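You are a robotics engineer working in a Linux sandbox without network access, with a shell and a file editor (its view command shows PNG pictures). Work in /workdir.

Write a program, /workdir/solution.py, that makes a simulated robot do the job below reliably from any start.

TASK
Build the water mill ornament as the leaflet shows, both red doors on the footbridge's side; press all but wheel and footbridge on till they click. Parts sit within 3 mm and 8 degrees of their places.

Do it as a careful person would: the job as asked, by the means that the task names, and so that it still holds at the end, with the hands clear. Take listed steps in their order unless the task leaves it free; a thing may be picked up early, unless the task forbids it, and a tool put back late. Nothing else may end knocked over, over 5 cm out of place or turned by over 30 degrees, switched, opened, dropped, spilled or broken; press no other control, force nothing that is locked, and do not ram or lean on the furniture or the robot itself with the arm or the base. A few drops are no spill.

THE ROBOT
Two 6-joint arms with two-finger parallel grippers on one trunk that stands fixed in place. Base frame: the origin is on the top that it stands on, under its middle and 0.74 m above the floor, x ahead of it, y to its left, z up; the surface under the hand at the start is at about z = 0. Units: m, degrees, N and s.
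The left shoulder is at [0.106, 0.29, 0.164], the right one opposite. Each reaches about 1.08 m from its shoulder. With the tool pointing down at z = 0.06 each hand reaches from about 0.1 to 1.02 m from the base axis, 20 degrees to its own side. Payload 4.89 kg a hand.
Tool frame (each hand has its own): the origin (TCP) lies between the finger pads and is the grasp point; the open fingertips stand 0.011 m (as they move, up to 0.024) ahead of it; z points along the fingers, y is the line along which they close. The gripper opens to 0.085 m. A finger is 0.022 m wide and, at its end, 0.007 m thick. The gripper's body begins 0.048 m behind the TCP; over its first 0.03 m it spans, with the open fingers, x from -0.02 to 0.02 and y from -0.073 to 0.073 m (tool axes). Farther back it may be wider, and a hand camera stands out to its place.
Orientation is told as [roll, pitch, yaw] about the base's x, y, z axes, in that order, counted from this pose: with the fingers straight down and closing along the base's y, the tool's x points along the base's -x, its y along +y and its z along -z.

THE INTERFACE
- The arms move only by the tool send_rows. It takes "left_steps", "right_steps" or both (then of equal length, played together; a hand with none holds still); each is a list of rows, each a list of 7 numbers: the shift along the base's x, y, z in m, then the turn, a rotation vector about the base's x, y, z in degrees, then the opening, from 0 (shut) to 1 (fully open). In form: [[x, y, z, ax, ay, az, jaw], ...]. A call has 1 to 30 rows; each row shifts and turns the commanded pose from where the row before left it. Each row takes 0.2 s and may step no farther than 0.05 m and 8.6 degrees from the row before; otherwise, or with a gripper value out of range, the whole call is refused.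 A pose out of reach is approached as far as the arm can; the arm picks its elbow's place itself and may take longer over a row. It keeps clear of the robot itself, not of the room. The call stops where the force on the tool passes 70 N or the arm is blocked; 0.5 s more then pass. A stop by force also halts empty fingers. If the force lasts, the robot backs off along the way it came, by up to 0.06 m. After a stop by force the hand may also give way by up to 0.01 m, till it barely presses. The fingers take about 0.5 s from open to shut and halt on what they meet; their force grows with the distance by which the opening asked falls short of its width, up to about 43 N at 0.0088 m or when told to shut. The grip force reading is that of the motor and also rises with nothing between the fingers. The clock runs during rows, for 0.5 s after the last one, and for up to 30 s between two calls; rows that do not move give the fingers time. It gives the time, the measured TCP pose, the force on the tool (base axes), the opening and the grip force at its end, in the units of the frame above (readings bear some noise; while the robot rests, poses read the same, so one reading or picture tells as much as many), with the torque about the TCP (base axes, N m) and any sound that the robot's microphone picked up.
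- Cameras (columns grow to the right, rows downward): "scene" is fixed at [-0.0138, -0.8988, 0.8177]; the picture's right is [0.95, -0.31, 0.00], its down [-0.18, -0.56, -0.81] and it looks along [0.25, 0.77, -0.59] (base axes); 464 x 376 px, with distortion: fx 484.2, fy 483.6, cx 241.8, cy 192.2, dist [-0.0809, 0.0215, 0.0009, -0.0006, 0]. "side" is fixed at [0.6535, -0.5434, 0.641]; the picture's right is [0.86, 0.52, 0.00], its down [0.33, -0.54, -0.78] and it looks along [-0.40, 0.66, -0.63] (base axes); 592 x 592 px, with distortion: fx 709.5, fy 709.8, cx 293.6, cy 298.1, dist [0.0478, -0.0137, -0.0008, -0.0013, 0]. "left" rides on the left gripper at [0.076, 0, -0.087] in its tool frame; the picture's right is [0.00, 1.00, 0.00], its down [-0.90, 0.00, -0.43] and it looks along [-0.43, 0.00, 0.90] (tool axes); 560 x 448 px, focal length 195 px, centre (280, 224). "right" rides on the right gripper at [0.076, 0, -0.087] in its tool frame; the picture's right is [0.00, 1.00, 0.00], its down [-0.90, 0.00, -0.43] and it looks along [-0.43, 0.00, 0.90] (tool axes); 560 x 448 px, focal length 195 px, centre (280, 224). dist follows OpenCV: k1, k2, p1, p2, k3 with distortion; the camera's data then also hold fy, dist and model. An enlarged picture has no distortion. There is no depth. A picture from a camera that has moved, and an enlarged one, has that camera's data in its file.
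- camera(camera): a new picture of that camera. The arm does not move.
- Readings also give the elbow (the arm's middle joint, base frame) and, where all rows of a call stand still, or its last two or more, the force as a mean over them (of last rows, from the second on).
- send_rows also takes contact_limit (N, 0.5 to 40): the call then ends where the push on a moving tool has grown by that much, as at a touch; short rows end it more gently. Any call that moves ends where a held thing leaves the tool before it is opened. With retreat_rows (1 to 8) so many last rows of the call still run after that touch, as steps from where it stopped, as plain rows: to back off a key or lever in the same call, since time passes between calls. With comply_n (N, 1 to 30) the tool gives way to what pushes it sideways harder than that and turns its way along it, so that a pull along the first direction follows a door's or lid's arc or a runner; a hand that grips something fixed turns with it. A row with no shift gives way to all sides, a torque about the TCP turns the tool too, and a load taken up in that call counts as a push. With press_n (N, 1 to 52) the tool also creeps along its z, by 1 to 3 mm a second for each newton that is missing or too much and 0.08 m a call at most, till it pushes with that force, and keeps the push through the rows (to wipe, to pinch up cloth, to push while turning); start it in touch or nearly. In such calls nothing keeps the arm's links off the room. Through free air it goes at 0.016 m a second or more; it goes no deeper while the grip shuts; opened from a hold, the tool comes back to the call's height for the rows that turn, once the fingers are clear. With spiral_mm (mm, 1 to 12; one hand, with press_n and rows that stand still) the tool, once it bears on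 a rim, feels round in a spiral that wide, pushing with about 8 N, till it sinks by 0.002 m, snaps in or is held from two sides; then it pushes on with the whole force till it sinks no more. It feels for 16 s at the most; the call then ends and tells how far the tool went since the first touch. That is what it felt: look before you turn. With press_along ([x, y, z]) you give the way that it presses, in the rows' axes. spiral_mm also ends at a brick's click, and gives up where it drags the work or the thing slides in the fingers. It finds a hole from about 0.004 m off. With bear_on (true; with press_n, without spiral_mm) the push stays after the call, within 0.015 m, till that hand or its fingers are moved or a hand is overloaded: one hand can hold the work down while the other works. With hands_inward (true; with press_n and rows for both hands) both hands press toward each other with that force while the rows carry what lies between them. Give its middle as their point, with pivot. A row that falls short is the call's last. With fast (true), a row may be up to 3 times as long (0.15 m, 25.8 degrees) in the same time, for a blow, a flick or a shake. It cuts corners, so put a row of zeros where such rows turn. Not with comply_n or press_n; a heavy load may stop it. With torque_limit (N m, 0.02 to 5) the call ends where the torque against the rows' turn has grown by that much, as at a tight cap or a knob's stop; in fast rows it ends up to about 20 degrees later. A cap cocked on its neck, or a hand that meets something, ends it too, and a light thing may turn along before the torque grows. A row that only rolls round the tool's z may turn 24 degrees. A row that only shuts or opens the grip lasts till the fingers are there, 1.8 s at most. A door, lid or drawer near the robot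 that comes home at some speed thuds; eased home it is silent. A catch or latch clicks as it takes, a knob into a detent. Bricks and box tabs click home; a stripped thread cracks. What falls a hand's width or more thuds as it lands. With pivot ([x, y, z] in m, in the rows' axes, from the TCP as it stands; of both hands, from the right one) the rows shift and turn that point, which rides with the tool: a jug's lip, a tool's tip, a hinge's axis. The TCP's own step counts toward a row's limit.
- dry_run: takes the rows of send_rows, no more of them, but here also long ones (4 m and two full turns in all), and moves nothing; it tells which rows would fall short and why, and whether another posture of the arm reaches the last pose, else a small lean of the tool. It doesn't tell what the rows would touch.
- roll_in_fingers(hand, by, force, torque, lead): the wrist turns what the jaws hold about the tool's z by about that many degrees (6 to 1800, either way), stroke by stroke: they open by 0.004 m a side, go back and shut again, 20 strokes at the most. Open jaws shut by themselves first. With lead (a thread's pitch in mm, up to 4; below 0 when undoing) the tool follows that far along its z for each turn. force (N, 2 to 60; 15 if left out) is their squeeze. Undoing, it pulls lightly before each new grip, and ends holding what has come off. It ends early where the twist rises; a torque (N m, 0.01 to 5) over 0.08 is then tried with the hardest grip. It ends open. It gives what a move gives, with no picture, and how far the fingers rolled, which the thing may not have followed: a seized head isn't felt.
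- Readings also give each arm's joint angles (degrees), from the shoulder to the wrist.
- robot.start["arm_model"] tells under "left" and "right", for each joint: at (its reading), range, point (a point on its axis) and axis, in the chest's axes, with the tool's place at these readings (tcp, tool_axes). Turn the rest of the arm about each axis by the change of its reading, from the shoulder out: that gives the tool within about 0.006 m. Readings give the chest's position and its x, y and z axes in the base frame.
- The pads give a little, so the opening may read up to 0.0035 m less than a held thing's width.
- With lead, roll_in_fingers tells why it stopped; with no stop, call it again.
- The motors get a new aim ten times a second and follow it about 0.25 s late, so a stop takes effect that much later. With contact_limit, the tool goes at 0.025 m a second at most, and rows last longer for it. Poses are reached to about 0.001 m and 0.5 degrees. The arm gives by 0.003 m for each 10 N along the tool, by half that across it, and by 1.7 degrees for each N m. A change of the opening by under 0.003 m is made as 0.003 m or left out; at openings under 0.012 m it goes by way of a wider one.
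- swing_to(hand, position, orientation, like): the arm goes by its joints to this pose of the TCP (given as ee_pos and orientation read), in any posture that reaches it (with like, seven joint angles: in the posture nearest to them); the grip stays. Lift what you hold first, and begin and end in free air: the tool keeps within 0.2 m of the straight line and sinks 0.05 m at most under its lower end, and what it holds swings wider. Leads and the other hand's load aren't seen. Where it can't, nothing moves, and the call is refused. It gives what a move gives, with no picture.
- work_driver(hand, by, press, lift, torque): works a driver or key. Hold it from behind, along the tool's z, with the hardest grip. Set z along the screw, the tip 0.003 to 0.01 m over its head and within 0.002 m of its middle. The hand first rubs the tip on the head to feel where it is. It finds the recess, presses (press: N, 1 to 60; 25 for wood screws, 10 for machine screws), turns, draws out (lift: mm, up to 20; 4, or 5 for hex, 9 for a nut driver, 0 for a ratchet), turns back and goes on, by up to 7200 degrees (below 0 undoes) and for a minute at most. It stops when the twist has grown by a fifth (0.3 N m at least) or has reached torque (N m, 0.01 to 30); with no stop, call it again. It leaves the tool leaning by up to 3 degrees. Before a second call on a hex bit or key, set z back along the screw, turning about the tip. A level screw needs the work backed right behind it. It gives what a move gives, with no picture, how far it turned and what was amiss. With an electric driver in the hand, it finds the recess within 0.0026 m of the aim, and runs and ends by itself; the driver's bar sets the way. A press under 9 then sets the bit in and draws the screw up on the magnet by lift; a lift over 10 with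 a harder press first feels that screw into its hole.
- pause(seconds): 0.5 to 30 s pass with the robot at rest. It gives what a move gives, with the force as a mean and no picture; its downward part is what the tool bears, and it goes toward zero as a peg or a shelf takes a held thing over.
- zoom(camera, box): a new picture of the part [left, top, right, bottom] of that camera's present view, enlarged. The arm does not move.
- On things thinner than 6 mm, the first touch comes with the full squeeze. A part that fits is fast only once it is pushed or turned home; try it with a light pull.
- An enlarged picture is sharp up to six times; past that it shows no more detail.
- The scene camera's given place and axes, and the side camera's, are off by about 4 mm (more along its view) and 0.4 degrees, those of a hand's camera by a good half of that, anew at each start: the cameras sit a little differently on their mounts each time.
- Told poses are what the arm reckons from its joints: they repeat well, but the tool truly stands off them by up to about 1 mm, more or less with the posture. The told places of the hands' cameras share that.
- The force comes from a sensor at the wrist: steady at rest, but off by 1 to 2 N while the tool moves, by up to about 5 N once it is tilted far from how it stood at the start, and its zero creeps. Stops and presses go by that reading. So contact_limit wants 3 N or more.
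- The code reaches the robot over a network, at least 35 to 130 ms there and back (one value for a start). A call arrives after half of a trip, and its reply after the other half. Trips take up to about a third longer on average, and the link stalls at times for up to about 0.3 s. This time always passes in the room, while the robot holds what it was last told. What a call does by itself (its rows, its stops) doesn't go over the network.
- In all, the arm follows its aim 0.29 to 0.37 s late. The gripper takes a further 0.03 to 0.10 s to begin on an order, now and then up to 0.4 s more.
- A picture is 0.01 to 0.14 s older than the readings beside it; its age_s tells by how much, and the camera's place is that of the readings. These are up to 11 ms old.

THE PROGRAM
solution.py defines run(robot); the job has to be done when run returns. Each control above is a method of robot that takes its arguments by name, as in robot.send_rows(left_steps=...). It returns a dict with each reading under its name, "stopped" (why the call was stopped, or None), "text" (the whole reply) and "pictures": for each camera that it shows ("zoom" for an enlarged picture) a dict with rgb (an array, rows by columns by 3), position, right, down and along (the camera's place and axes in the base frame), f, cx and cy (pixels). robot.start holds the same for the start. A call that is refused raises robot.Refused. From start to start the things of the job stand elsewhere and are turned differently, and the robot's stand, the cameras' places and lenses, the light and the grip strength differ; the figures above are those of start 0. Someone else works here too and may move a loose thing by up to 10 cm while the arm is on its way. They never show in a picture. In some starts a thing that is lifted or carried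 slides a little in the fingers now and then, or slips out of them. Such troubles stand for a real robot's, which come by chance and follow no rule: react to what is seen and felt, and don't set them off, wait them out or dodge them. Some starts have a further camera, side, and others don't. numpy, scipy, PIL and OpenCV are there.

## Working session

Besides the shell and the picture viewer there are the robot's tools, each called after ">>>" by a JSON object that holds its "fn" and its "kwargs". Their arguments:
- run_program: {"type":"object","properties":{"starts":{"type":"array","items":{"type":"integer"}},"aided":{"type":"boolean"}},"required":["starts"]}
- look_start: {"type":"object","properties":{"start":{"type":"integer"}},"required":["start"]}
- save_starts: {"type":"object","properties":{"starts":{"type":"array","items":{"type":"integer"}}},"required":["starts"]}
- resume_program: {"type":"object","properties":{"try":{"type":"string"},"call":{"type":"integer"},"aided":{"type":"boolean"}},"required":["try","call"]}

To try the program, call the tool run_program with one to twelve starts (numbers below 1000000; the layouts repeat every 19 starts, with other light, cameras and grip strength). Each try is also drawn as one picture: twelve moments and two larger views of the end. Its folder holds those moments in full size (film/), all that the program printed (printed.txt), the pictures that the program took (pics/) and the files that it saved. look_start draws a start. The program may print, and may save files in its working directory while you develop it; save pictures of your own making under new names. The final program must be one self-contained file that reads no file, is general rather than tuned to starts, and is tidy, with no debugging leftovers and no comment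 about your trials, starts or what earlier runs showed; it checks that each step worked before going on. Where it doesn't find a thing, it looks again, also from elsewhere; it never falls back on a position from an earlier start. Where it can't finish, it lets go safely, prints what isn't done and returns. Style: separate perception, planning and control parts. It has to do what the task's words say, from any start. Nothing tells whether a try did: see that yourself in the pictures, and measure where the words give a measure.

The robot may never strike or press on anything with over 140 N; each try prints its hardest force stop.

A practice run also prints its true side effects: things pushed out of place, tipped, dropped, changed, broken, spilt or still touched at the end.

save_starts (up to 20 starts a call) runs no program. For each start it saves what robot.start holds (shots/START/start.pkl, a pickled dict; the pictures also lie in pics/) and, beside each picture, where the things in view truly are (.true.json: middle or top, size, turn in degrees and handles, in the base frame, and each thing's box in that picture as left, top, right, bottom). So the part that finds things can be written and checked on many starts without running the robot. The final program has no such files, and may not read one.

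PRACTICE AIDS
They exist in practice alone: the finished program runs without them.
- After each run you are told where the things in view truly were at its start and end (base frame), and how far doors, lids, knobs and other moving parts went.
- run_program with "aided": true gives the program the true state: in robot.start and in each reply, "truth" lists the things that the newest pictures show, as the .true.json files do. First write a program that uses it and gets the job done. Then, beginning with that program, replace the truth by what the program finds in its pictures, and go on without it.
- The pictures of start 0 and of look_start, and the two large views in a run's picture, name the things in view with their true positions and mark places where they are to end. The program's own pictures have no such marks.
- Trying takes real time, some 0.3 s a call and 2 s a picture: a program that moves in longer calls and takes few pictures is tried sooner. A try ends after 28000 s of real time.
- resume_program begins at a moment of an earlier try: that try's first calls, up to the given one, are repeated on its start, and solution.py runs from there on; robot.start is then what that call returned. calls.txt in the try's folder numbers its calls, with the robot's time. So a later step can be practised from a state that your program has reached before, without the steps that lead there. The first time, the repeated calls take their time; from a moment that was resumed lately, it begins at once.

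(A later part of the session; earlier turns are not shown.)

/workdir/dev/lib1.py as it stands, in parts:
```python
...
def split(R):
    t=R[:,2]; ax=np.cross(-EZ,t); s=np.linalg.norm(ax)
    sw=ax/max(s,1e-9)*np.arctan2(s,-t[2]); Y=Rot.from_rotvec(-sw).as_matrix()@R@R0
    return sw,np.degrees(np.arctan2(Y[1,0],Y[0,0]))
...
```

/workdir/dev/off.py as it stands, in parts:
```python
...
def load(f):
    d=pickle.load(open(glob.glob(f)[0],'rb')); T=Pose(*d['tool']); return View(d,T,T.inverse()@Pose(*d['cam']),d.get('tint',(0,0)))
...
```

```bash
cd /workdir; ls runs/022_start2 | grep -v pkl; python3 - <<'E'
import pickle,glob
for run in ['022_start2','026_start107','026_start109','026_start110','017_start27','018_start0']:
    print('==',run)
    last=None
    for f in sorted(glob.glob(f'runs/{run}/r*.pkl')):
        d=pickle.load(open(f,'rb')); t=d['truth'] or []
        row={x['name']:(x['centre'][2],x['yaw'],x['tilt']) for x in t if any(k in x['name'] for k in('storey','roof','pot')) and x['centre'][2]>0.045}
        s=' '.join('%s=%s'%(k.split()[0][:4]+k.split()[-1][:2],v) for k,v in sorted(row.items()))
        if s!=last and len(row)>=3: print(f.split('/')[-1][:4],s)
        last=s
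E
```

```text
calls.txt
film
film.png
log.txt
pics
printed.txt
solution.py
== 022_start2
r043 millro=(0.158, -90.0, 1) stonst=(0.05, -90.0, 0) timbst=(0.087, -89.0, 0)
r045 millro=(0.124, -90.0, 0) stonst=(0.05, -90.0, 0) timbst=(0.087, -89.0, 0)
r047 millro=(0.122, -90.0, 0) stonst=(0.05, -90.0, 0) timbst=(0.087, -89.0, 0)
r051 chimpo=(0.055, 135.0, 1) millro=(0.122, -90.0, 0) stonst=(0.05, -90.0, 0) timbst=(0.087, -89.0, 0)
r052 millro=(0.122, -90.0, 0) stonst=(0.05, -90.0, 0) timbst=(0.087, -89.0, 0)
r054 chimpo=(0.183, 150.0, 0) millro=(0.122, -90.0, 0) stonst=(0.05, -90.0, 0) timbst=(0.087, -89.0, 0)
r056 chimpo=(0.147, 150.0, 0) millro=(0.122, -90.0, 0) stonst=(0.05, -90.0, 0) timbst=(0.087, -89.0, 0)
== 026_start107
r049 millro=(0.158, -94.0, 0) stonst=(0.05, -93.0, 0) timbst=(0.087, -94.0, 0)
r051 millro=(0.125, -94.0, 0) stonst=(0.051, -94.0, 0) timbst=(0.088, -95.0, 0)
r053 millro=(0.124, -94.0, 0) stonst=(0.05, -94.0, 0) timbst=(0.087, -95.0, 0)
r058 chimpo=(0.052, -137.0, 89) millro=(0.124, -94.0, 0) stonst=(0.05, -94.0, 0) timbst=(0.087, -95.0, 0)
r059 millro=(0.124, -94.0, 0) stonst=(0.05, -94.0, 0) timbst=(0.087, -95.0, 0)
r061 chimpo=(0.055, -110.0, 1) millro=(0.124, -94.0, 0) stonst=(0.05, -94.0, 0) timbst=(0.087, -95.0, 0)
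r062 millro=(0.124, -94.0, 0) stonst=(0.05, -94.0, 0) timbst=(0.087, -95.0, 0)
r064 chimpo=(0.183, -114.0, 1) millro=(0.124, -94.0, 0) stonst=(0.05, -94.0, 0) timbst=(0.087, -95.0, 0)
r066 chimpo=(0.149, -113.0, 0) millro=(0.124, -94.0, 0) stonst=(0.05, -94.0, 0) timbst=(0.087, -95.0, 0)
== 026_start109
r041 millro=(0.158, -89.0, 0) stonst=(0.05, -88.0, 0) timbst=(0.087, -88.0, 0)
r043 millro=(0.122, -88.0, 0) stonst=(0.05, -88.0, 0) timbst=(0.087, -88.0, 0)
r048 chimpo=(0.052, 13.0, 89) millro=(0.122, -88.0, 0) stonst=(0.05, -88.0, 0) timbst=(0.087, -88.0, 0)
r049 millro=(0.122, -88.0, 0) stonst=(0.05, -88.0, 0) timbst=(0.087, -88.0, 0)
r051 chimpo=(0.056, 76.0, 2) millro=(0.122, -88.0, 0) stonst=(0.05, -88.0, 0) timbst=(0.087, -88.0, 0)
r052 millro=(0.122, -88.0, 0) stonst=(0.05, -88.0, 0) timbst=(0.087, -88.0, 0)
r054 chimpo=(0.183, 77.0, 0) millro=(0.122, -88.0, 0) stonst=(0.05, -88.0, 0) timbst=(0.087, -88.0, 0)
r056 chimpo=(0.147, 77.0, 0) millro=(0.122, -88.0, 0) stonst=(0.05, -88.0, 0) timbst=(0.087, -88.0, 0)
== 026_start110
r056 millro=(0.158, 138.0, 0) stonst=(0.05, 138.0, 0) timbst=(0.087, 138.0, 0)
r058 millro=(0.122, 138.0, 0) stonst=(0.05, 138.0, 0) timbst=(0.087, 138.0, 0)
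r063 chimpo=(0.053, 7.0, 88) millro=(0.122, 138.0, 0) stonst=(0.05, 138.0, 0) timbst=(0.087, 138.0, 0)
r064 millro=(0.122, 138.0, 0) stonst=(0.05, 138.0, 0) timbst=(0.087, 138.0, 0)
r066 chimpo=(0.056, -14.0, 0) millro=(0.122, 138.0, 0) stonst=(0.05, 138.0, 0) timbst=(0.087, 138.0, 0)
r067 millro=(0.122, 138.0, 0) stonst=(0.05, 138.0, 0) timbst=(0.087, 138.0, 0)
r069 chimpo=(0.183, -2.0, 0) millro=(0.122, 138.0, 0) stonst=(0.05, 138.0, 0) timbst=(0.087, 138.0, 0)
r071 chimpo=(0.147, -1.0, 0) millro=(0.122, 138.0, 0) stonst=(0.05, 138.0, 0) timbst=(0.087, 138.0, 0)
== 017_start27
r046 millro=(0.158, -92.0, 0) stonst=(0.05, -92.0, 0) timbst=(0.087, -91.0, 0)
r047 millro=(0.159, -92.0, 0) stonst=(0.05, -92.0, 0) timbst=(0.087, -91.0, 0)
r048 millro=(0.124, -92.0, 0) stonst=(0.05, -92.0, 0) timbst=(0.087, -91.0, 0)
r050 millro=(0.122, -92.0, 0) stonst=(0.05, -92.0, 0) timbst=(0.087, -91.0, 0)
r054 chimpo=(0.056, -105.0, 1) millro=(0.122, -92.0, 0) stonst=(0.05, -92.0, 0) timbst=(0.087, -91.0, 0)
r055 millro=(0.122, -92.0, 0) stonst=(0.05, -92.0, 0) timbst=(0.087, -91.0, 0)
r057 chimpo=(0.184, -93.0, 0) millro=(0.122, -92.0, 0) stonst=(0.05, -92.0, 0) timbst=(0.087, -91.0, 0)
r059 chimpo=(0.147, -93.0, 0) millro=(0.122, -92.0, 0) stonst=(0.05, -92.0, 0) timbst=(0.087, -91.0, 0)
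r069 chimpo=(0.147, -93.0, 0) millro=(0.122, -92.0, 0) stonst=(0.05, -92.0, 0) timbst=(0.087, -92.0, 0)
== 018_start0
r046 millro=(0.158, -89.0, 0) stonst=(0.05, -89.0, 0) timbst=(0.087, -89.0, 0)
r048 millro=(0.124, -88.0, 0) stonst=(0.05, -89.0, 0) timbst=(0.087, -89.0, 0)
r050 millro=(0.122, -88.0, 0) stonst=(0.05, -89.0, 0) timbst=(0.087, -89.0, 0)
r054 chimpo=(0.054, 135.0, 3) millro=(0.122, -88.0, 0) stonst=(0.05, -89.0, 0) timbst=(0.087, -89.0, 0)
r055 millro=(0.122, -88.0, 0) stonst=(0.05, -89.0, 0) timbst=(0.087, -89.0, 0)
r057 chimpo=(0.184, 134.0, 0) millro=(0.122, -88.0, 0) stonst=(0.05, -89.0, 0) timbst=(0.087, -89.0, 0)
r059 chimpo=(0.147, 134.0, 0) millro=(0.122, -88.0, 0) stonst=(0.05, -89.0, 0) timbst=(0.087, -89.0, 0)
```

```bash
cd /workdir; cat > dev/x3.py <<'E'
import numpy as np
def show(tag,r,h):
    t={x['name'].split()[0][:4]+x['name'][-2:]:(x['centre'][2],x['yaw']) for x in r.get('truth',[]) if any(k in x['name'] for k in('storey','roof','pot')) and x['centre'][2]>0.045}
    print(tag,'t%.1f'%r['t'],np.round(np.array(r[h+'_ee_pos'])*1000,1),r[h+'_orientation'],'F',r[h+'_contact_force'],'T',r[h+'_torque'],'o',r[h+'_opening'],[l for l in r['text'].split('\n') if l.startswith('heard')],t)
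def run(robot):
    h='left'; jaw=0.0
    rows=lambda n,j:{h+'_steps':[[0,0,0,0,0,0,j]]*n}
    show('start',robot.start,h)
    for f in (10,16,22):
        r=robot.send_rows(**rows(4,0),press_n=f,press_along=[0,0,-1],comply_n=3); show('press%d'%f,r,h)
    r=robot.send_rows(**rows(4,0),press_n=2,press_along=[0,0,-1],comply_n=2); show('relax',r,h); print(r['text'])
    r=robot.pause(seconds=1.0); show('pause',r,h)
    r=robot.pause(seconds=1.0); show('pause',r,h)
    r=robot.send_rows(**rows(3,62/85.3)); show('open',r,h)
    r=robot.pause(seconds=1.0); show('pause',r,h)
    r=robot.camera(camera=h); show('cam',r,h)
E
cp dev/x3.py solution.py
```

```text
(no output)
```

>>> {"fn": "resume_program", "kwargs": {"try": "026_start107", "call": 316, "aided": true}}

```text
start 107: the program crashed; ended at 679 s after 9 calls; force stops 0; side effects: none; picture: runs/027_start107/film.png
truly, at the start (base frame, m): ornament rock base middle [0.212, 0.03, 0.038], turned -93.0 degrees; mill wheel middle [0.181, -0.168, 0.047], turned -93.0 degrees; footbridge middle [0.375, -0.001, 0.019], turned -64.0 degrees; air stone middle [0.3, 0.013, 0.016], turned 90.0 degrees; stone mill storey middle [0.116, 0.239, 0.029], turned 21.0 degrees; timbered mill storey middle [0.307, 0.241, 0.029], turned -9.0 degrees; mill roof middle [0.365, 0.142, 0.03], turned 6.0 degrees; chimney pot middle [0.249, 0.198, 0.016], turned -133.0 degrees; green plastic plant middle [0.376, -0.071, 0.015], turned -128.0 degrees; red plastic plant middle [0.332, -0.18, 0.015], turned -7.0 degrees; water mill leaflet middle [0.535, 0.05, 0.133], turned -90.0 degrees; orange towel middle [0.339, 0.519, 0.022], its own corners [[0.429, 0.53, 0.003], [0.346, 0.619, 0.003], [0.255, 0.63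, 0.022], [0.258, 0.391, 0.005]], 30% lying open; blue project board middle [0.262, 0.028, 0.005], turned -93.0 degrees; wooden wheel rest middle [0.181, -0.168, 0.031], turned -93.0 degrees
truly, at the end (base frame, m): ornament rock base middle [0.212, 0.029, 0.038], turned -93.0 degrees; mill wheel middle [0.23, -0.003, 0.061], turned -93.0 degrees; footbridge middle [0.375, -0.001, 0.019], turned -64.0 degrees; air stone middle [0.232, -0.045, 0.038], turned -69.0 degrees; stone mill storey middle [0.233, 0.059, 0.051], turned -94.0 degrees; timbered mill storey middle [0.233, 0.059, 0.088], turned -94.0 degrees; mill roof middle [0.233, 0.059, 0.125], turned -94.0 degrees; chimney pot middle [0.249, 0.198, 0.016], turned -133.0 degrees; green plastic plant middle [0.376, -0.071, 0.015], turned -128.0 degrees; red plastic plant middle [0.332, -0.18, 0.015], turned -7.0 degrees; blue project board middle [0.262, 0.028, 0.005], turned -93.0 degrees; wooden wheel rest middle [0.181, -0.168, 0.031], turned -93.0 degrees; water mill leaflet middle [0.535, 0.05, 0.133], turned -90.0 degrees
ey': (0.05, -93.0), 'timbey': (0.087, -94.0), 'millof': (0.123, -93.0)}
relax t673.0 [233.3  59.7 129. ] [0.1, 0.0, 176.5] F [3.0, -0.5, 0.3] T [-0.1, 0.04, 0.01] o 0.0518 [] {'stoney': (0.05, -93.0), 'timbey': (0.087, -94.0), 'millof': (0.124, -93.0)}
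t: 673.0
left_ee_pos: [0.2333, 0.0597, 0.129]
left_orientation: [0.1, 0.0, 176.5]
left_contact_force: [3.0, -0.5, 0.3]
left_mean force: [1.72, 0.11, 4.92]
left_torque: [-0.1, 0.04, 0.01]
left_opening: 0.0518
left_finger_force: 41.8
left_joint angles: [44.7, -7.0, 0.0, 130.2, 123.3, 89.9, -138.8]
left_elbow: [0.0179, 0.451, 0.586]
right_ee_pos: [0.4208, -0.3101, 0.6009]
right_orientation: [0.0, 0.0, -0.2]
right_contact_force: [0.7, 0.1, -0.2]
right_mean force: [0.75, 0.18, -0.32]
right_torque: [0.0, 0.09, 0.02]
right_opening: 0.0275
right_finger_force: 0.0
right_joint angles: [-3.9, -6.0, 0.0, 55.2, 49.2, 90.0, -3.7]
right_elbow: [0.0161, -0.41, 0.587]
left joints allow a turn about the tool's z of: [30.0, -310.0]
chest position: [0.0001, -0.0002, 0.1639]
chest axes: [[1.0, 0.0, 0.0], [0.0, 1.0, 0.0], [0.0, 0.0, 1.0]]
pause t674.5 [233.2  59.7 129. ] [0.1, 0.0, 176.5] F [3.3, -0.8, 0.6] T [-0.07, 0.09, 0.01] o 0.0518 [] {'stoney': (0.05, -93.0), 'timbey': (0.087, -94.0), 'millof': (0.124, -93.0)}
pause t676.0 [233.2  59.7 129. ] [0.1, 0.0, 176.5] F [3.2, -0.7, 0.4] T [-0.09, 0.07, 0.01] o 0.0518 [] {'stoney': (0.05, -93.0), 'timbey': (0.087, -94.0), 'millof': (0.124, -93.0)}
open t677.5 [233.1  60.1 128.7] [0.1, 0.0, 176.5] F [0.8, 0.0, 0.8] T [0.0, 0.11, 0.02] o 0.0621 ['heard: pop'] {'stoney': (0.051, -94.0), 'timbey': (0.088, -94.0), 'millof': (0.125, -94.0)}
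pause t679.1 [233.1  60.1 128.7] [0.1, 0.0, 176.5] F [0.6, 0.1, 0.3] T [0.02, 0.09, 0.02] o 0.0621 [] {'stoney': (0.051, -94.0), 'timbey': (0.088, -94.0), 'millof': (0.125, -94.0)}
Traceback (most recent call last):
  File "solution.py", line 16, in run
    r=robot.camera(camera=h); show('cam',r,h)
                              ~~~~^^^^^^^^^^^
  File "solution.py", line 4, in show
    print(tag,'t%.1f'%r['t'],np.round(np.array(r[h+'_ee_pos'])*1000,1),r[h+'_orientation'],'F',r[h+'_contact_force'],'T',r[h+'_torque'],'o',r[h+'_opening'],[l for l in r['text'].split('\n') if l.startswith('heard')],t)
                      ~^^^^^
KeyError: 't'
```

```bash
cd /workdir; cat > dev/x3.py <<'E'
import numpy as np
def show(tag,r,h):
    t=[(x['centre'][2],x['yaw']) for x in r.get('truth',[]) if any(k in x['name'] for k in('storey','roof','pot')) and x['centre'][2]>0.045]
    print(tag,np.round(np.array(r[h+'_ee_pos'])*1000,1),r[h+'_orientation'],'F',r[h+'_contact_force'],'T',r[h+'_torque'],'o',r[h+'_opening'],r[h+'_finger_force'],[l for l in r['text'].split('\n') if l.startswith('heard')],t)
def run(robot):
    h='left'; jaw=0.0
    rows=lambda n,j:{h+'_steps':[[0,0,0,0,0,0,j]]*n}
    show('start',robot.start,h)
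    for f in (10,16,22):
        r=robot.send_rows(**rows(4,0),press_n=f,press_along=[0,0,-1],comply_n=3); show('press%d'%f,r,h)
    r=robot.send_rows(**rows(4,0),press_n=2,press_along=[0,0,-1],comply_n=2); show('relax',r,h)
    for o in (46,49.5,53,62):
        r=robot.send_rows(**rows(3,o/85.3)); show('open%d'%o,r,h)
E
cp dev/x3.py solution.py
```

```text
(no output)
```

>>> {"fn": "resume_program", "kwargs": {"try": "026_start107", "call": 316, "aided": true}}

```text
start 107: the program ran to its end; ended at 679 s after 8 calls; force stops 0; side effects: none; picture: runs/028_start107/film.png
truly, at the start (base frame, m): ornament rock base middle [0.212, 0.03, 0.038], turned -93.0 degrees; mill wheel middle [0.181, -0.168, 0.047], turned -93.0 degrees; footbridge middle [0.375, -0.001, 0.019], turned -64.0 degrees; air stone middle [0.3, 0.013, 0.016], turned 90.0 degrees; stone mill storey middle [0.116, 0.239, 0.029], turned 21.0 degrees; timbered mill storey middle [0.307, 0.241, 0.029], turned -9.0 degrees; mill roof middle [0.365, 0.142, 0.03], turned 6.0 degrees; chimney pot middle [0.249, 0.198, 0.016], turned -133.0 degrees; green plastic plant middle [0.376, -0.071, 0.015], turned -128.0 degrees; red plastic plant middle [0.332, -0.18, 0.015], turned -7.0 degrees; water mill leaflet middle [0.535, 0.05, 0.133], turned -90.0 degrees; orange towel middle [0.339, 0.519, 0.022], its own corners [[0.429, 0.53, 0.003], [0.346, 0.619, 0.003], [0.255, 0.63, 0.022], [0.258, 0.391, 0.005]], 30% lying open; blue project board middle [0.262, 0.028, 0.005], turned -93.0 degrees; wooden wheel rest middle [0.181, -0.168, 0.031], turned -93.0 degrees
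truly, at the end (base frame, m): ornament rock base middle [0.212, 0.029, 0.038], turned -93.0 degrees; mill wheel middle [0.23, -0.003, 0.061], turned -93.0 degrees; footbridge middle [0.375, -0.001, 0.019], turned -64.0 degrees; air stone middle [0.232, -0.045, 0.038], turned -69.0 degrees; stone mill storey middle [0.234, 0.059, 0.05], turned -93.0 degrees; timbered mill storey middle [0.234, 0.059, 0.087], turned -94.0 degrees; mill roof middle [0.234, 0.059, 0.124], turned -93.0 degrees; chimney pot middle [0.249, 0.198, 0.016], turned -133.0 degrees; green plastic plant middle [0.376, -0.071, 0.015], turned -128.0 degrees; red plastic plant middle [0.332, -0.18, 0.015], turned -7.0 degrees; blue project board middle [0.262, 0.028, 0.005], turned -93.0 degrees; wooden wheel rest middle [0.181, -0.168, 0.031], turned -93.0 degrees; water mill leaflet middle [0.535, 0.05, 0.133], turned -90.0 degrees
start [233.8  59.2 129.1] [0.0, -0.1, 176.5] F [0.7, 0.7, 0.8] T [-0.06, 0.09, 0.01] o 0.0518 42.2 [] [(0.05, -93.0), (0.087, -94.0), (0.124, -93.0)]
press10 [234.1  59.1 129. ] [-0.1, -0.1, 176.5] F [0.0, 2.2, 8.3] T [0.03, 0.22, 0.01] o 0.0518 42.4 [] [(0.05, -93.0), (0.087, -94.0), (0.123, -93.0)]
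press16 [234.   59.  128.9] [0.0, 0.0, 176.5] F [0.7, 2.8, 13.2] T [0.03, 0.18, 0.01] o 0.0518 41.6 [] [(0.05, -93.0), (0.087, -94.0), (0.123, -93.0)]
press22 [234.1  59.2 128.8] [0.1, 0.0, 176.5] F [-0.4, 1.8, 20.9] T [0.02, 0.24, 0.0] o 0.0518 42.3 [] [(0.05, -93.0), (0.087, -94.0), (0.123, -93.0)]
relax [233.3  59.7 129. ] [0.1, 0.0, 176.5] F [3.0, -0.5, 0.3] T [-0.1, 0.04, 0.01] o 0.0518 41.8 [] [(0.05, -93.0), (0.087, -94.0), (0.124, -93.0)]
open46 [233.4  59.7 129. ] [0.1, 0.0, 176.5] F [1.6, 0.2, 0.1] T [-0.06, 0.11, 0.01] o 0.0518 26.4 [] [(0.05, -93.0), (0.087, -94.0), (0.124, -93.0)]
open49 [233.4  59.6 129. ] [0.0, 0.0, 176.5] F [1.1, 0.1, 0.1] T [-0.02, 0.12, 0.01] o 0.0518 21.5 [] [(0.05, -93.0), (0.087, -94.0), (0.124, -93.0)]
open53 [233.4  59.6 129. ] [0.0, 0.0, 176.5] F [0.2, 0.2, -0.3] T [-0.02, 0.05, 0.0] o 0.0531 0.1 [] [(0.05, -93.0), (0.087, -94.0), (0.124, -93.0)]
open62 [233.4  59.6 129. ] [0.0, 0.0, 176.5] F [0.4, 0.2, -0.2] T [-0.03, 0.08, 0.0] o 0.0621 0.1 [] [(0.05, -93.0), (0.087, -94.0), (0.124, -93.0)]
```

```bash
cd /workdir; cat > dev/x3.py <<'E'
import numpy as np
def show(tag,r,h):
    t=[(x['centre'][2],x['yaw']) for x in r.get('truth',[]) if any(k in x['name'] for k in('storey','roof','pot')) and x['centre'][2]>0.045]
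    print(tag,np.round(np.array(r[h+'_ee_pos'])*1000,1),r[h+'_orientation'],'F',r[h+'_contact_force'],'T',r[h+'_torque'],'o',r[h+'_opening'],r[h+'_finger_force'],[l for l in r['text'].split('\n') if l.startswith('heard')],t)
def run(robot):
    h='right'; jaw=0.0
    rows=lambda n,j:{h+'_steps':[[0,0,0,0,0,0,j]]*n}
    show('start',robot.start,h)
    for f in (10,16,22,22):
        r=robot.send_rows(**rows(4,0),press_n=f,press_along=[0,0,-1],comply_n=3); show('press%d'%f,r,h)
    r=robot.send_rows(**rows(4,0),press_n=2,press_along=[0,0,-1],comply_n=2); show('relax',r,h)
    for o in (13.1,16.1,25):
        r=robot.send_rows(**rows(3,o/85.3)); show('open%d'%o,r,h)
E
cp dev/x3.py solution.py; grep -c snap runs/022_start2/log.txt; grep heard runs/022_start2/log.txt
```

```text
7
103/218    ! ['heard: snap']
193/387    ! ['heard: snap']
246/482    ! ['heard: snap']
300/584    ! ['heard: snap']
370/721    ! ['heard: snap, pop']
548/1094    ! ['heard: snap']
576/1157    ! ['heard: thud', 'stopped in row 13 (right hand): the held thing left the tool; the commanded pose is now the measured one']
602/1215    ! ['heard: thud', 'stopped in row 4 (right hand): the held thing left the tool; the commanded pose is now the measured one']
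673/1373    ! ['heard: snap']
```

>>> {"fn": "resume_program", "kwargs": {"try": "022_start2", "call": 371, "aided": true}}

```text
start 2: the program ran to its end; ended at 736 s after 8 calls; force stops 0; side effects: none; picture: runs/029_start2/film.png
truly, at the start (base frame, m): ornament rock base middle [0.304, 0.051, 0.038], turned -90.0 degrees; mill wheel middle [0.284, -0.148, 0.047], turned -90.0 degrees; footbridge middle [0.384, -0.153, 0.019], turned -90.0 degrees; air stone middle [0.492, 0.094, 0.016], turned -145.0 degrees; stone mill storey middle [0.353, 0.281, 0.032], turned -174.0 degrees; timbered mill storey middle [0.436, 0.254, 0.029], turned -46.0 degrees; mill roof middle [0.434, 0.168, 0.03], turned -90.0 degrees; chimney pot middle [0.342, -0.143, 0.016], turned 102.0 degrees; green plastic plant middle [0.472, -0.032, 0.015], turned 37.0 degrees; red plastic plant middle [0.448, -0.078, 0.015], turned -2.0 degrees; orange towel middle [0.439, 0.519, 0.022], its own corners [[0.529, 0.53, 0.003], [0.446, 0.619, 0.003], [0.355, 0.63, 0.022], [0.358, 0.391, 0.005]], 30% lying open; water mill leaflet middle [0.645, 0.056, 0.133], turned -90.0 degrees; wooden wheel rest middle [0.284, -0.148, 0.031], turned -90.0 degrees; blue project board middle [0.354, 0.052, 0.005], turned -90.0 degrees
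truly, at the end (base frame, m): ornament rock base middle [0.305, 0.052, 0.038], turned -90.0 degrees; mill wheel middle [0.324, 0.022, 0.061], turned -89.0 degrees; footbridge middle [0.384, -0.153, 0.019], turned -90.0 degrees; air stone middle [0.329, -0.021, 0.038], turned -21.0 degrees; stone mill storey middle [0.324, 0.083, 0.05], turned -90.0 degrees; timbered mill storey middle [0.324, 0.083, 0.087], turned -89.0 degrees; mill roof middle [0.324, 0.083, 0.122], turned -90.0 degrees; chimney pot middle [0.324, 0.099, 0.147], turned 150.0 degrees; green plastic plant middle [0.472, -0.032, 0.015], turned 37.0 degrees; red plastic plant middle [0.448, -0.078, 0.015], turned -2.0 degrees; blue project board middle [0.354, 0.053, 0.005], turned -90.0 degrees; wooden wheel rest middle [0.284, -0.148, 0.031], turned -90.0 degrees; water mill leaflet middle [0.645, 0.056, 0.133], turned -90.0 degrees
start [324.3  99.4 165.8] [-0.1, 0.0, -89.6] F [0.2, -3.6, 0.4] T [0.18, 0.02, 0.0] o 0.0148 48.8 [] [(0.05, -90.0), (0.087, -89.0), (0.122, -90.0), (0.147, 150.0)]
press10 [324.3 100.3 165.6] [-0.1, 0.1, -89.6] F [-1.5, -1.4, 9.5] T [-0.03, 0.01, 0.03] o 0.0148 48.3 [] [(0.05, -90.0), (0.087, -89.0), (0.122, -90.0), (0.147, 150.0)]
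press16 [324.3 100.3 165.5] [-0.1, 0.1, -89.6] F [-2.1, -1.9, 16.1] T [-0.05, 0.04, 0.03] o 0.0148 49.1 [] [(0.05, -90.0), (0.087, -89.0), (0.122, -90.0), (0.147, 150.0)]
press22 [324.3 100.3 165.4] [0.0, 0.2, -89.6] F [-2.0, -2.3, 20.4] T [-0.01, 0.07, 0.03] o 0.0148 48.1 [] [(0.05, -90.0), (0.087, -89.0), (0.122, -90.0), (0.147, 150.0)]
press22 [324.4 100.7 165.4] [0.1, 0.1, -89.6] F [-0.1, -2.6, 20.5] T [-0.07, 0.03, 0.02] o 0.0148 49.1 [] [(0.05, -90.0), (0.087, -89.0), (0.122, -90.0), (0.147, 150.0)]
relax [324.5  99.8 165.4] [0.0, 0.2, -89.6] F [1.4, -0.2, 2.5] T [0.14, -0.04, 0.03] o 0.0148 48.6 [] [(0.05, -90.0), (0.087, -89.0), (0.122, -90.0), (0.147, 150.0)]
open13 [324.3  99.7 164.5] [-0.1, 0.2, -89.6] F [0.2, 0.0, 0.1] T [0.06, -0.02, 0.02] o 0.0144 2.9 [] [(0.05, -90.0), (0.087, -89.0), (0.122, -90.0), (0.147, 150.0)]
open16 [324.3  99.7 164.5] [-0.2, 0.2, -89.6] F [0.3, -0.4, 0.2] T [0.06, 0.02, 0.0] o 0.0164 0.1 [] [(0.05, -90.0), (0.087, -89.0), (0.122, -90.0), (0.147, 150.0)]
open25 [324.4  99.7 164.4] [-0.2, 0.2, -89.6] F [0.4, -0.2, 0.0] T [0.04, 0.04, 0.01] o 0.0244 0.2 [] [(0.05, -90.0), (0.087, -89.0), (0.122, -90.0), (0.147, 150.0)]
```

```bash
cd /workdir; grep -v "feel False\|revise  \|trim" runs/022_start2/log.txt | grep "press (\|heard\|PRESS" | cut -c1-120; cat > dev/x3.py <<'E'
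import numpy as np
def show(tag,r,h):
    t=[(x['centre'][2],x['yaw']) for x in r.get('truth',[]) if any(k in x['name'] for k in('storey','roof','pot')) and x['centre'][2]>0.045]
    print(tag,np.round(np.array(r[h+'_ee_pos'])*1000,1),'F',r[h+'_contact_force'],'o',r[h+'_opening'],[l for l in r['text'].split('\n') if l.startswith('heard')],t)
def run(robot):
    h='right'; jaw=0.0
    rows=lambda n,j,dz=0:{h+'_steps':[[0,0,dz,0,0,0,j]]*n}
    show('start',robot.start,h)
    for o in (13.1,16.1,25):
        r=robot.send_rows(**rows(3,o/85.3)); show('open%d'%o,r,h)
    r=robot.send_rows(**rows(5,25/85.3,0.005)); r=robot.send_rows(**rows(3,0)); show('up',r,h)
    r=robot.send_rows(**rows(12,0,-0.001),contact_limit=4); show('touch',r,h)
    for f in (15,25,35,45,52,52):
        r=robot.send_rows(**rows(4,0),press_n=f,press_along=[0,0,-1],comply_n=3); show('press%d'%f,r,h)
    r=robot.send_rows(**rows(4,0),press_n=2,press_along=[0,0,-1],comply_n=2); show('relax',r,h)
    r=robot.send_rows(**rows(5,0,0.005)); show('up',r,h)
E
cp dev/x3.py solution.py
```

```text
103/218    ! ['heard: snap']
104/220    press (10, 16, 22)  n2 d[0.5 -0.1 -1.1|-0.0 0.3 -0.0] F [ 0.2 -0.1  3.6]
177/354    press (10, 16, 22)  n3 d[-0.1 -0.9 -0.3|0.2 -0.1 -0.0] F [0.5 2.5 2.2]
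183/365 PRESS stone storey misfit [1.29 0.33]
193/387    ! ['heard: snap']
194/388    press (15, 25, 35, 45, 52)  n3 d[-0.5 -0.5 -1.2|-0.4 0.1 0.0] F [-0.4  0.1  2.7]
230/450    press (10, 16, 22)  n3 d[-0.3 -0.4 0.0|0.0 0.0 0.0] F [1.  0.1 0.8]
236/461 PRESS timbered storey misfit [2.21 1.05]
246/482    ! ['heard: snap']
247/484    press (15, 25, 35, 45, 52)  n3 d[-0.7 -0.8 -1.2|-0.0 0.4 0.0] F [ 0.5 -0.4  3.6]
283/545    press (10, 16, 22)  n3 d[-0.7 -0.4 -1.2|-0.0 -0.0 -0.1] F [ 0.3 -0.2  1.1]
290/563 PRESS roof misfit [1.83 0.48]
300/584    ! ['heard: snap']
301/586    press (15, 25, 35, 45, 52)  n3 d[-0.7 -0.7 -1.2|0.1 -0.1 0.0] F [ 0.5 -0.1  1. ]
368/718    press (5, 6, 6, 7)  n4 d[-0.2 0.1 -0.1|0.0 0.0 0.0] F [ 0.3 -0.7  3.3]
370/721    ! ['heard: snap, pop']
371/723    press (10, 16, 22)  n2 d[-0.2 -0.6 -6.5|0.2 -0.1 -0.1] F [ 0.2 -3.6  0.4]
510/1020    press (10, 16, 22)  n3 d[-0.1 -0.5 -0.1|0.1 0.0 -0.0] F [0.6 0.5 2.4]
545/1090    press (5, 6, 6, 7)  n4 d[-0.1 0.0 -0.1|-0.1 -0.0 -0.5] F [ 0.1 -1.3  2.5]
548/1094    ! ['heard: snap']
549/1096    press (10, 16, 22)  n3 d[-0.2 -0.6 -8.7|0.6 -0.2 0.3] F [2.7 1.7 1.9]
576/1157    ! ['heard: thud', 'stopped in row 13 (right hand): the held thing left the tool; the commanded pose is now t
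602/1215    ! ['heard: thud', 'stopped in row 4 (right hand): the held thing left the tool; the commanded pose is now th
673/1373    ! ['heard: snap']
674/1375    press (10, 16, 22)  n3 d[-0.2 -0.2 -1.4|0.3 -0.3 0.6] F [3.1 3.  1.6]
```

>>> {"fn": "resume_program", "kwargs": {"try": "022_start2", "call": 371, "aided": true}}

```text
start 2: the program ran to its end; ended at 747 s after 14 calls; force stops 0; side effects: none; picture: runs/030_start2/film.png
truly, at the start (base frame, m): ornament rock base middle [0.304, 0.051, 0.038], turned -90.0 degrees; mill wheel middle [0.284, -0.148, 0.047], turned -90.0 degrees; footbridge middle [0.384, -0.153, 0.019], turned -90.0 degrees; air stone middle [0.492, 0.094, 0.016], turned -145.0 degrees; stone mill storey middle [0.353, 0.281, 0.032], turned -174.0 degrees; timbered mill storey middle [0.436, 0.254, 0.029], turned -46.0 degrees; mill roof middle [0.434, 0.168, 0.03], turned -90.0 degrees; chimney pot middle [0.342, -0.143, 0.016], turned 102.0 degrees; green plastic plant middle [0.472, -0.032, 0.015], turned 37.0 degrees; red plastic plant middle [0.448, -0.078, 0.015], turned -2.0 degrees; orange towel middle [0.439, 0.519, 0.022], its own corners [[0.529, 0.53, 0.003], [0.446, 0.619, 0.003], [0.355, 0.63, 0.022], [0.358, 0.391, 0.005]], 30% lying open; water mill leaflet middle [0.645, 0.056, 0.133], turned -90.0 degrees; wooden wheel rest middle [0.284, -0.148, 0.031], turned -90.0 degrees; blue project board middle [0.354, 0.052, 0.005], turned -90.0 degrees
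truly, at the end (base frame, m): ornament rock base middle [0.305, 0.052, 0.038], turned -90.0 degrees; mill wheel middle [0.324, 0.022, 0.061], turned -90.0 degrees; footbridge middle [0.384, -0.153, 0.019], turned -90.0 degrees; air stone middle [0.329, -0.021, 0.038], turned -21.0 degrees; stone mill storey middle [0.324, 0.083, 0.05], turned -90.0 degrees; timbered mill storey middle [0.324, 0.083, 0.087], turned -89.0 degrees; mill roof middle [0.324, 0.083, 0.122], turned -90.0 degrees; chimney pot middle [0.324, 0.099, 0.147], turned 150.0 degrees; green plastic plant middle [0.472, -0.032, 0.015], turned 37.0 degrees; red plastic plant middle [0.448, -0.078, 0.015], turned -2.0 degrees; blue project board middle [0.354, 0.053, 0.005], turned -90.0 degrees; wooden wheel rest middle [0.284, -0.148, 0.031], turned -90.0 degrees; water mill leaflet middle [0.645, 0.056, 0.133], turned -90.0 degrees
start [324.3  99.4 165.8] F [0.2, -3.6, 0.4] o 0.0148 [] [(0.05, -90.0), (0.087, -89.0), (0.122, -90.0), (0.147, 150.0)]
open13 [324.2 100.3 165.7] F [0.1, 0.0, 0.7] o 0.0148 [] [(0.05, -90.0), (0.087, -89.0), (0.122, -90.0), (0.147, 150.0)]
open16 [324.2 100.3 165.7] F [0.8, -0.4, 0.2] o 0.0164 [] [(0.05, -90.0), (0.087, -89.0), (0.122, -90.0), (0.147, 150.0)]
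open25 [324.2 100.3 165.7] F [0.5, -0.3, 0.2] o 0.0256 [] [(0.05, -90.0), (0.087, -89.0), (0.122, -90.0), (0.147, 150.0)]
up [324.4 100.4 190.4] F [-0.1, -0.5, -0.3] o 0.0 [] [(0.05, -90.0), (0.087, -89.0), (0.122, -90.0), (0.147, 150.0)]
touch [324.7 100.2 182.4] F [-0.1, -0.3, 0.8] o 0.0 [] [(0.05, -90.0), (0.087, -89.0), (0.122, -90.0), (0.147, 150.0)]
press15 [324.8 100.2 182.2] F [-1.7, -0.5, 14.6] o 0.0 [] [(0.05, -90.0), (0.087, -89.0), (0.122, -90.0), (0.147, 150.0)]
press25 [324.9 100.6 182. ] F [-3.3, -2.2, 25.2] o 0.0 [] [(0.05, -90.0), (0.087, -89.0), (0.122, -90.0), (0.147, 150.0)]
press35 [324.8 100.7 182. ] F [-1.8, -2.9, 34.0] o 0.0 [] [(0.05, -90.0), (0.087, -89.0), (0.122, -90.0), (0.147, 150.0)]
press45 [324.7 100.5 181.9] F [-2.7, -3.7, 45.0] o 0.0 [] [(0.049, -90.0), (0.086, -89.0), (0.122, -90.0), (0.147, 150.0)]
press52 [324.6 100.6 181.8] F [-1.1, -3.1, 50.9] o 0.0 [] [(0.049, -90.0), (0.086, -89.0), (0.122, -90.0), (0.147, 150.0)]
press52 [324.6 100.5 181.8] F [-0.6, -0.4, 50.9] o 0.0 [] [(0.049, -90.0), (0.086, -89.0), (0.122, -90.0), (0.147, 150.0)]
relax [323.6  99.9 182.8] F [1.8, 1.9, 4.5] o 0.0 [] [(0.05, -90.0), (0.087, -89.0), (0.122, -90.0), (0.148, 150.0)]
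up [323.2  98.9 205.7] F [0.2, 0.0, -0.5] o 0.0 [] [(0.05, -90.0), (0.087, -89.0), (0.122, -90.0), (0.147, 150.0)]
```

```bash
cd /workdir; cat > dev/x3.py <<'E'
import numpy as np
def show(tag,r,h):
    t=[(x['centre'][2],x['yaw']) for x in r.get('truth',[]) if any(k in x['name'] for k in('storey','roof','pot','base')) and (x['centre'][2]>0.045 or 'base' in x['name'])]
    print(tag,np.round(np.array(r[h+'_ee_pos'])*1000,1),'F',r[h+'_contact_force'],'o',r[h+'_opening'],[l for l in r['text'].split('\n') if l.startswith('heard')],t)
def run(robot):
    h='right'; jaw=0.0
    rows=lambda n,j,dz=0:{h+'_steps':[[0,0,dz,0,0,0,j]]*n}
    show('start',robot.start,h)
    for k in range(8):
        r=robot.send_rows(**rows(2,0,0.0005)); show('up',r,h)
E
cp dev/x3.py solution.py
```

```text
(no output)
```

>>> {"fn": "resume_program", "kwargs": {"try": "022_start2", "call": 371, "aided": true}}

```text
start 2: the program ran to its end; ended at 732 s after 8 calls; force stops 0; side effects: wm chimney is still touched; picture: runs/031_start2/film.png
truly, at the start (base frame, m): ornament rock base middle [0.304, 0.051, 0.038], turned -90.0 degrees; mill wheel middle [0.284, -0.148, 0.047], turned -90.0 degrees; footbridge middle [0.384, -0.153, 0.019], turned -90.0 degrees; air stone middle [0.492, 0.094, 0.016], turned -145.0 degrees; stone mill storey middle [0.353, 0.281, 0.032], turned -174.0 degrees; timbered mill storey middle [0.436, 0.254, 0.029], turned -46.0 degrees; mill roof middle [0.434, 0.168, 0.03], turned -90.0 degrees; chimney pot middle [0.342, -0.143, 0.016], turned 102.0 degrees; green plastic plant middle [0.472, -0.032, 0.015], turned 37.0 degrees; red plastic plant middle [0.448, -0.078, 0.015], turned -2.0 degrees; orange towel middle [0.439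, 0.519, 0.022], its own corners [[0.529, 0.53, 0.003], [0.446, 0.619, 0.003], [0.355, 0.63, 0.022], [0.358, 0.391, 0.005]], 30% lying open; water mill leaflet middle [0.645, 0.056, 0.133], turned -90.0 degrees; wooden wheel rest middle [0.284, -0.148, 0.031], turned -90.0 degrees; blue project board middle [0.354, 0.052, 0.005], turned -90.0 degrees
truly, at the end (base frame, m): ornament rock base middle [0.305, 0.052, 0.038], turned -90.0 degrees; mill wheel middle [0.324, 0.022, 0.061], turned -89.0 degrees; footbridge middle [0.384, -0.153, 0.019], turned -90.0 degrees; air stone middle [0.329, -0.021, 0.038], turned -21.0 degrees; stone mill storey middle [0.324, 0.083, 0.057], turned -90.0 degrees; timbered mill storey middle [0.324, 0.083, 0.094], turned -89.0 degrees; mill roof middle [0.324, 0.084, 0.13], turned -90.0 degrees; chimney pot middle [0.324, 0.1, 0.155], turned 150.0 degrees; green plastic plant middle [0.472, -0.032, 0.015], turned 37.0 degrees; red plastic plant middle [0.448, -0.078, 0.015], turned -2.0 degrees; blue project board middle [0.354, 0.053, 0.005], turned -90.0 degrees; wooden wheel rest middle [0.284, -0.148, 0.031], turned -90.0 degrees; water mill leaflet middle [0.645, 0.056, 0.133], turned -90.0 degrees
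start [324.3  99.4 165.8] F [0.2, -3.6, 0.4] o 0.0148 [] [(0.038, -90.0), (0.05, -90.0), (0.087, -89.0), (0.122, -90.0), (0.147, 150.0)]
up [324.4 100.2 166.1] F [0.7, -0.3, -1.8] o 0.0148 [] [(0.038, -90.0), (0.05, -90.0), (0.087, -89.0), (0.123, -90.0), (0.148, 150.0)]
up [324.4 100.2 167.4] F [0.1, -0.5, -2.0] o 0.0148 [] [(0.038, -90.0), (0.051, -90.0), (0.088, -89.0), (0.124, -90.0), (0.149, 150.0)]
up [324.5 100.3 167.9] F [0.2, -0.5, -1.8] o 0.0148 [] [(0.038, -90.0), (0.052, -90.0), (0.089, -89.0), (0.124, -90.0), (0.149, 150.0)]
up [324.7 100.4 169.2] F [0.2, 0.0, -1.9] o 0.0148 [] [(0.038, -90.0), (0.053, -90.0), (0.09, -89.0), (0.126, -90.0), (0.151, 150.0)]
up [324.8 100.4 169.6] F [0.4, -0.3, -2.0] o 0.0148 [] [(0.038, -90.0), (0.054, -90.0), (0.091, -89.0), (0.126, -90.0), (0.151, 150.0)]
up [324.6 100.4 171.1] F [0.0, -0.4, -2.0] o 0.0148 [] [(0.038, -90.0), (0.055, -90.0), (0.092, -89.0), (0.128, -90.0), (0.153, 150.0)]
up [324.7 100.5 171.5] F [0.2, -0.8, -2.3] o 0.0148 [] [(0.038, -90.0), (0.056, -90.0), (0.093, -89.0), (0.128, -90.0), (0.153, 150.0)]
up [324.6 100.3 173. ] F [0.2, -0.8, -1.9] o 0.0148 [] [(0.038, -90.0), (0.057, -90.0), (0.094, -89.0), (0.13, -90.0), (0.155, 150.0)]
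```

```bash
cd /workdir; cat > dev/x3.py <<'E'
import numpy as np
def show(tag,r,h):
    t=[(x['centre'][2]) for x in r.get('truth',[]) if any(k in x['name'] for k in('storey','roof','pot')) and x['centre'][2]>0.045]
    print(tag,np.round(np.array(r[h+'_ee_pos'])*1000,1),'F',r[h+'_contact_force'],'o',r[h+'_opening'],[l for l in r['text'].split('\n') if l.startswith('heard')],t)
def run(robot):
    h='right'; jaw=0.0
    rows=lambda n,j,dz=0:{h+'_steps':[[0,0,dz,0,0,0,j]]*n}
    show('start',robot.start,h)
    r=robot.send_rows(**rows(6,0,0.0005)); show('up',r,h)
    r=robot.send_rows(**rows(8,0,-0.0005),contact_limit=3.5); show('down',r,h)
    for o in (13.1,16.1,25):
        r=robot.send_rows(**rows(3,o/85.3)); show('open%d'%o,r,h)
    r=robot.send_rows(**rows(5,25/85.3,0.005)); r=robot.send_rows(**rows(3,0)); show('up',r,h)
    r=robot.send_rows(**rows(12,0,-0.001),contact_limit=4); show('touch',r,h)
    for f in (15,25,35,45,52):
        r=robot.send_rows(**rows(4,0),press_n=f,press_along=[0,0,-1],comply_n=1); show('press%d'%f,r,h)
    r=robot.send_rows(**rows(4,0),press_n=2,press_along=[0,0,-1],comply_n=1); show('relax',r,h)
    r=robot.send_rows(**rows(5,0,0.005)); show('up',r,h)
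E
cp dev/x3.py solution.py; python3 - <<'E'
import glob,re
for f in sorted(glob.glob('/workdir/runs/0[12]*/log.txt')):
    cur=None;mode=None;out=[];pend=[]
    for l in open(f):
        m=re.search(r'(MOVE|PRESS) (\w+)',l)
        if m: cur=m.group(2); mode=m.group(1)[0]
        if 'heard' in l and ('snap' in l or 'pop' in l): pend.append(re.search(r"heard: ([^']*)",l).group(1).replace('snap','s').replace('pop','P').replace(', ',''))
        m=re.search(r'press \((.*?)\).* n(\d)',l)
        if m and pend:
            out.append('%s/%s@%s:%s'%(cur[:4],mode,m.group(1).split(', ')[int(m.group(2))-1],'|'.join(pend))); pend=[]
    if out: print(f.split('/')[-2],' '.join(out))
E
```

```text
016_start18 air/M@22:s
016_start2 air/M@22:s ston/P@35:s timb/P@35:s roof/P@35:s
016_start27 air/M@16:s ston/P@35:s timb/M@22:s roof/P@35:s
017_start2 air/M@16:s ston/P@35:s timb/P@35:s roof/P@35:s chim/M@10:s
017_start27 air/M@22:s ston/P@35:s timb/M@22:s roof/P@35:s chim/M@22:sP|s gree/P@25:s red/M@22:s
018_start0 air/M@22:s ston/M@22:s timb/P@35:s roof/P@35:sP|s chim/M@10:s gree/P@45:s red/P@35:s
018_start1 air/M@22:s
022_start1 air/M@22:s ston/P@25:s timb/M@22:s roof/M@22:s
022_start18 air/M@22:s ston/P@25:s
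022_start2 air/M@16:s ston/P@35:s timb/P@35:s roof/P@35:s chim/M@16:sP gree/M@22:s red/M@22:s
022_start56 air/M@16:s
022_start6 air/M@16:s ston/P@25:s timb/M@22:s roof/P@35:s chim/M@10:s
025_start1 air/M@16:s ston/P@25:s timb/M@22:s roof/M@22:s chim/M@5:s gree/M@22:s red/P@25:s
025_start12 air/M@16:s
025_start18 air/M@16:s ston/P@25:s timb/P@35:s roof/P@25:s chim/M@10:s gree/M@16:s red/P@35:s
025_start56 air/M@16:s ston/P@35:s timb/M@22:s roof/M@22:s chim/M@22:s gree/M@22:s red/P@35:s
025_start6 air/M@16:s ston/M@22:s timb/M@22:s roof/P@35:s chim/M@22:s gree/P@35:s red/P@35:s
026_start102 air/M@16:s ston/P@35:s timb/M@22:s roof/M@22:s chim/M@10:s gree/P@35:s red/M@22:s
026_start105 air/M@16:s
026_start107 air/M@16:s ston/M@16:s timb/P@25:s roof/P@15:P|s chim/M@10:s gree/P@25:s red/P@35:s
026_start109 air/M@16:s ston/M@22:s timb/M@22:s roof/M@22:s chim/M@16:sP|s gree/P@25:s red/M@22:s
026_start110 air/M@22:s ston/P@35:s timb/M@22:s roof/M@22:s chim/M@16:sPP|ss gree/P@35:s red/P@35:s
```

>>> {"fn": "resume_program", "kwargs": {"try": "022_start2", "call": 371, "aided": true}}

```text
start 2: the program ran to its end; ended at 749 s after 15 calls; force stops 0; side effects: none; picture: runs/032_start2/film.png
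truly, at the start (base frame, m): ornament rock base middle [0.304, 0.051, 0.038], turned -90.0 degrees; mill wheel middle [0.284, -0.148, 0.047], turned -90.0 degrees; footbridge middle [0.384, -0.153, 0.019], turned -90.0 degrees; air stone middle [0.492, 0.094, 0.016], turned -145.0 degrees; stone mill storey middle [0.353, 0.281, 0.032], turned -174.0 degrees; timbered mill storey middle [0.436, 0.254, 0.029], turned -46.0 degrees; mill roof middle [0.434, 0.168, 0.03], turned -90.0 degrees; chimney pot middle [0.342, -0.143, 0.016], turned 102.0 degrees; green plastic plant middle [0.472, -0.032, 0.015], turned 37.0 degrees; red plastic plant middle [0.448, -0.078, 0.015], turned -2.0 degrees; orange towel middle [0.439, 0.519, 0.022], its own corners [[0.529, 0.53, 0.003], [0.446, 0.619, 0.003], [0.355, 0.63, 0.022], [0.358, 0.391, 0.005]], 30% lying open; water mill leaflet middle [0.645, 0.056, 0.133], turned -90.0 degrees; wooden wheel rest middle [0.284, -0.148, 0.031], turned -90.0 degrees; blue project board middle [0.354, 0.052, 0.005], turned -90.0 degrees
truly, at the end (base frame, m): ornament rock base middle [0.305, 0.052, 0.038], turned -90.0 degrees; mill wheel middle [0.324, 0.021, 0.061], turned -89.0 degrees; footbridge middle [0.384, -0.153, 0.019], turned -90.0 degrees; air stone middle [0.329, -0.021, 0.038], turned -21.0 degrees; stone mill storey middle [0.325, 0.083, 0.05], turned -90.0 degrees; timbered mill storey middle [0.325, 0.083, 0.088], turned -89.0 degrees; mill roof middle [0.325, 0.083, 0.124], turned -90.0 degrees; chimney pot middle [0.325, 0.099, 0.149], turned 150.0 degrees; green plastic plant middle [0.472, -0.032, 0.015], turned 37.0 degrees; red plastic plant middle [0.448, -0.078, 0.015], turned -2.0 degrees; blue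 project board middle [0.354, 0.053, 0.005], turned -90.0 degrees; wooden wheel rest middle [0.284, -0.148, 0.031], turned -90.0 degrees; water mill leaflet middle [0.645, 0.056, 0.133], turned -90.0 degrees
start [324.3  99.4 165.8] F [0.2, -3.6, 0.4] o 0.0148 [] [0.05, 0.087, 0.122, 0.147]
up [324.5 100.2 167.7] F [0.1, -0.1, -1.8] o 0.0148 [] [0.052, 0.089, 0.124, 0.149]
down [324.7 100.5 167.1] F [0.3, -0.4, 0.8] o 0.0148 [] [0.051, 0.088, 0.124, 0.149]
open13 [324.2 100.5 167.1] F [0.3, -0.1, -0.1] o 0.0148 [] [0.051, 0.088, 0.124, 0.149]
open16 [324.2 100.5 167.1] F [0.1, 0.2, -0.3] o 0.0164 [] [0.051, 0.088, 0.124, 0.149]
open25 [324.2 100.5 167.1] F [0.3, 0.2, 0.2] o 0.0244 [] [0.051, 0.088, 0.124, 0.149]
up [324.  100.4 191.6] F [0.2, -0.4, -0.3] o 0.0 [] [0.051, 0.088, 0.124, 0.149]
touch [324.3 100.6 183.8] F [0.2, -0.3, 1.2] o 0.0 [] [0.051, 0.088, 0.123, 0.149]
press15 [324.3 100.9 183.4] F [-0.2, 0.1, 14.0] o 0.0 [] [0.051, 0.088, 0.123, 0.148]
press25 [324.7 101.7 183.1] F [-0.1, 1.0, 23.6] o 0.0 [] [0.05, 0.087, 0.123, 0.148]
press35 [324.5 103.3 182.3] F [-1.6, 0.9, 35.3] o 0.0 [] [0.05, 0.087, 0.123, 0.147]
press45 [324.5 103.6 182.2] F [0.2, -0.6, 42.8] o 0.0 ['heard: pop'] [0.049, 0.087, 0.123, 0.147]
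press52 [324.4 104.  182.1] F [0.2, -1.7, 54.5] o 0.0 [] [0.049, 0.087, 0.123, 0.147]
relax [323.5 102.2 183.9] F [1.0, 0.5, 5.1] o 0.0 ['heard: snap'] [0.05, 0.088, 0.124, 0.148]
up [322.8 101.2 206.4] F [0.0, -0.2, -0.8] o 0.0 [] [0.05, 0.088, 0.124, 0.149]
```

```bash
cd /workdir; cat > dev/x3.py <<'E'
import numpy as np
def show(tag,r,h):
    t=[(x['centre'][0],x['centre'][2]) for x in r.get('truth',[]) if any(k in x['name'] for k in('storey','roof','pot','base')) and (x['centre'][2]>0.045 or 'base' in x['name'])]
    print(tag,np.round(np.array(r[h+'_ee_pos'])*1000,1),'F',r[h+'_contact_force'],r[h+'_torque'],[l[7:] for l in r['text'].split('\n') if l.startswith('heard')],t)
def run(robot):
    h='left'; jaw=0.0
    show('start',robot.start,h)
    for k in range(9):
        r=robot.send_rows(left_steps=[[0.0003,0,0,0,0,0,0]]*2+[[0]*7]*2); show('x',r,h)
E
cp dev/x3.py solution.py
```

```text
(no output)
```

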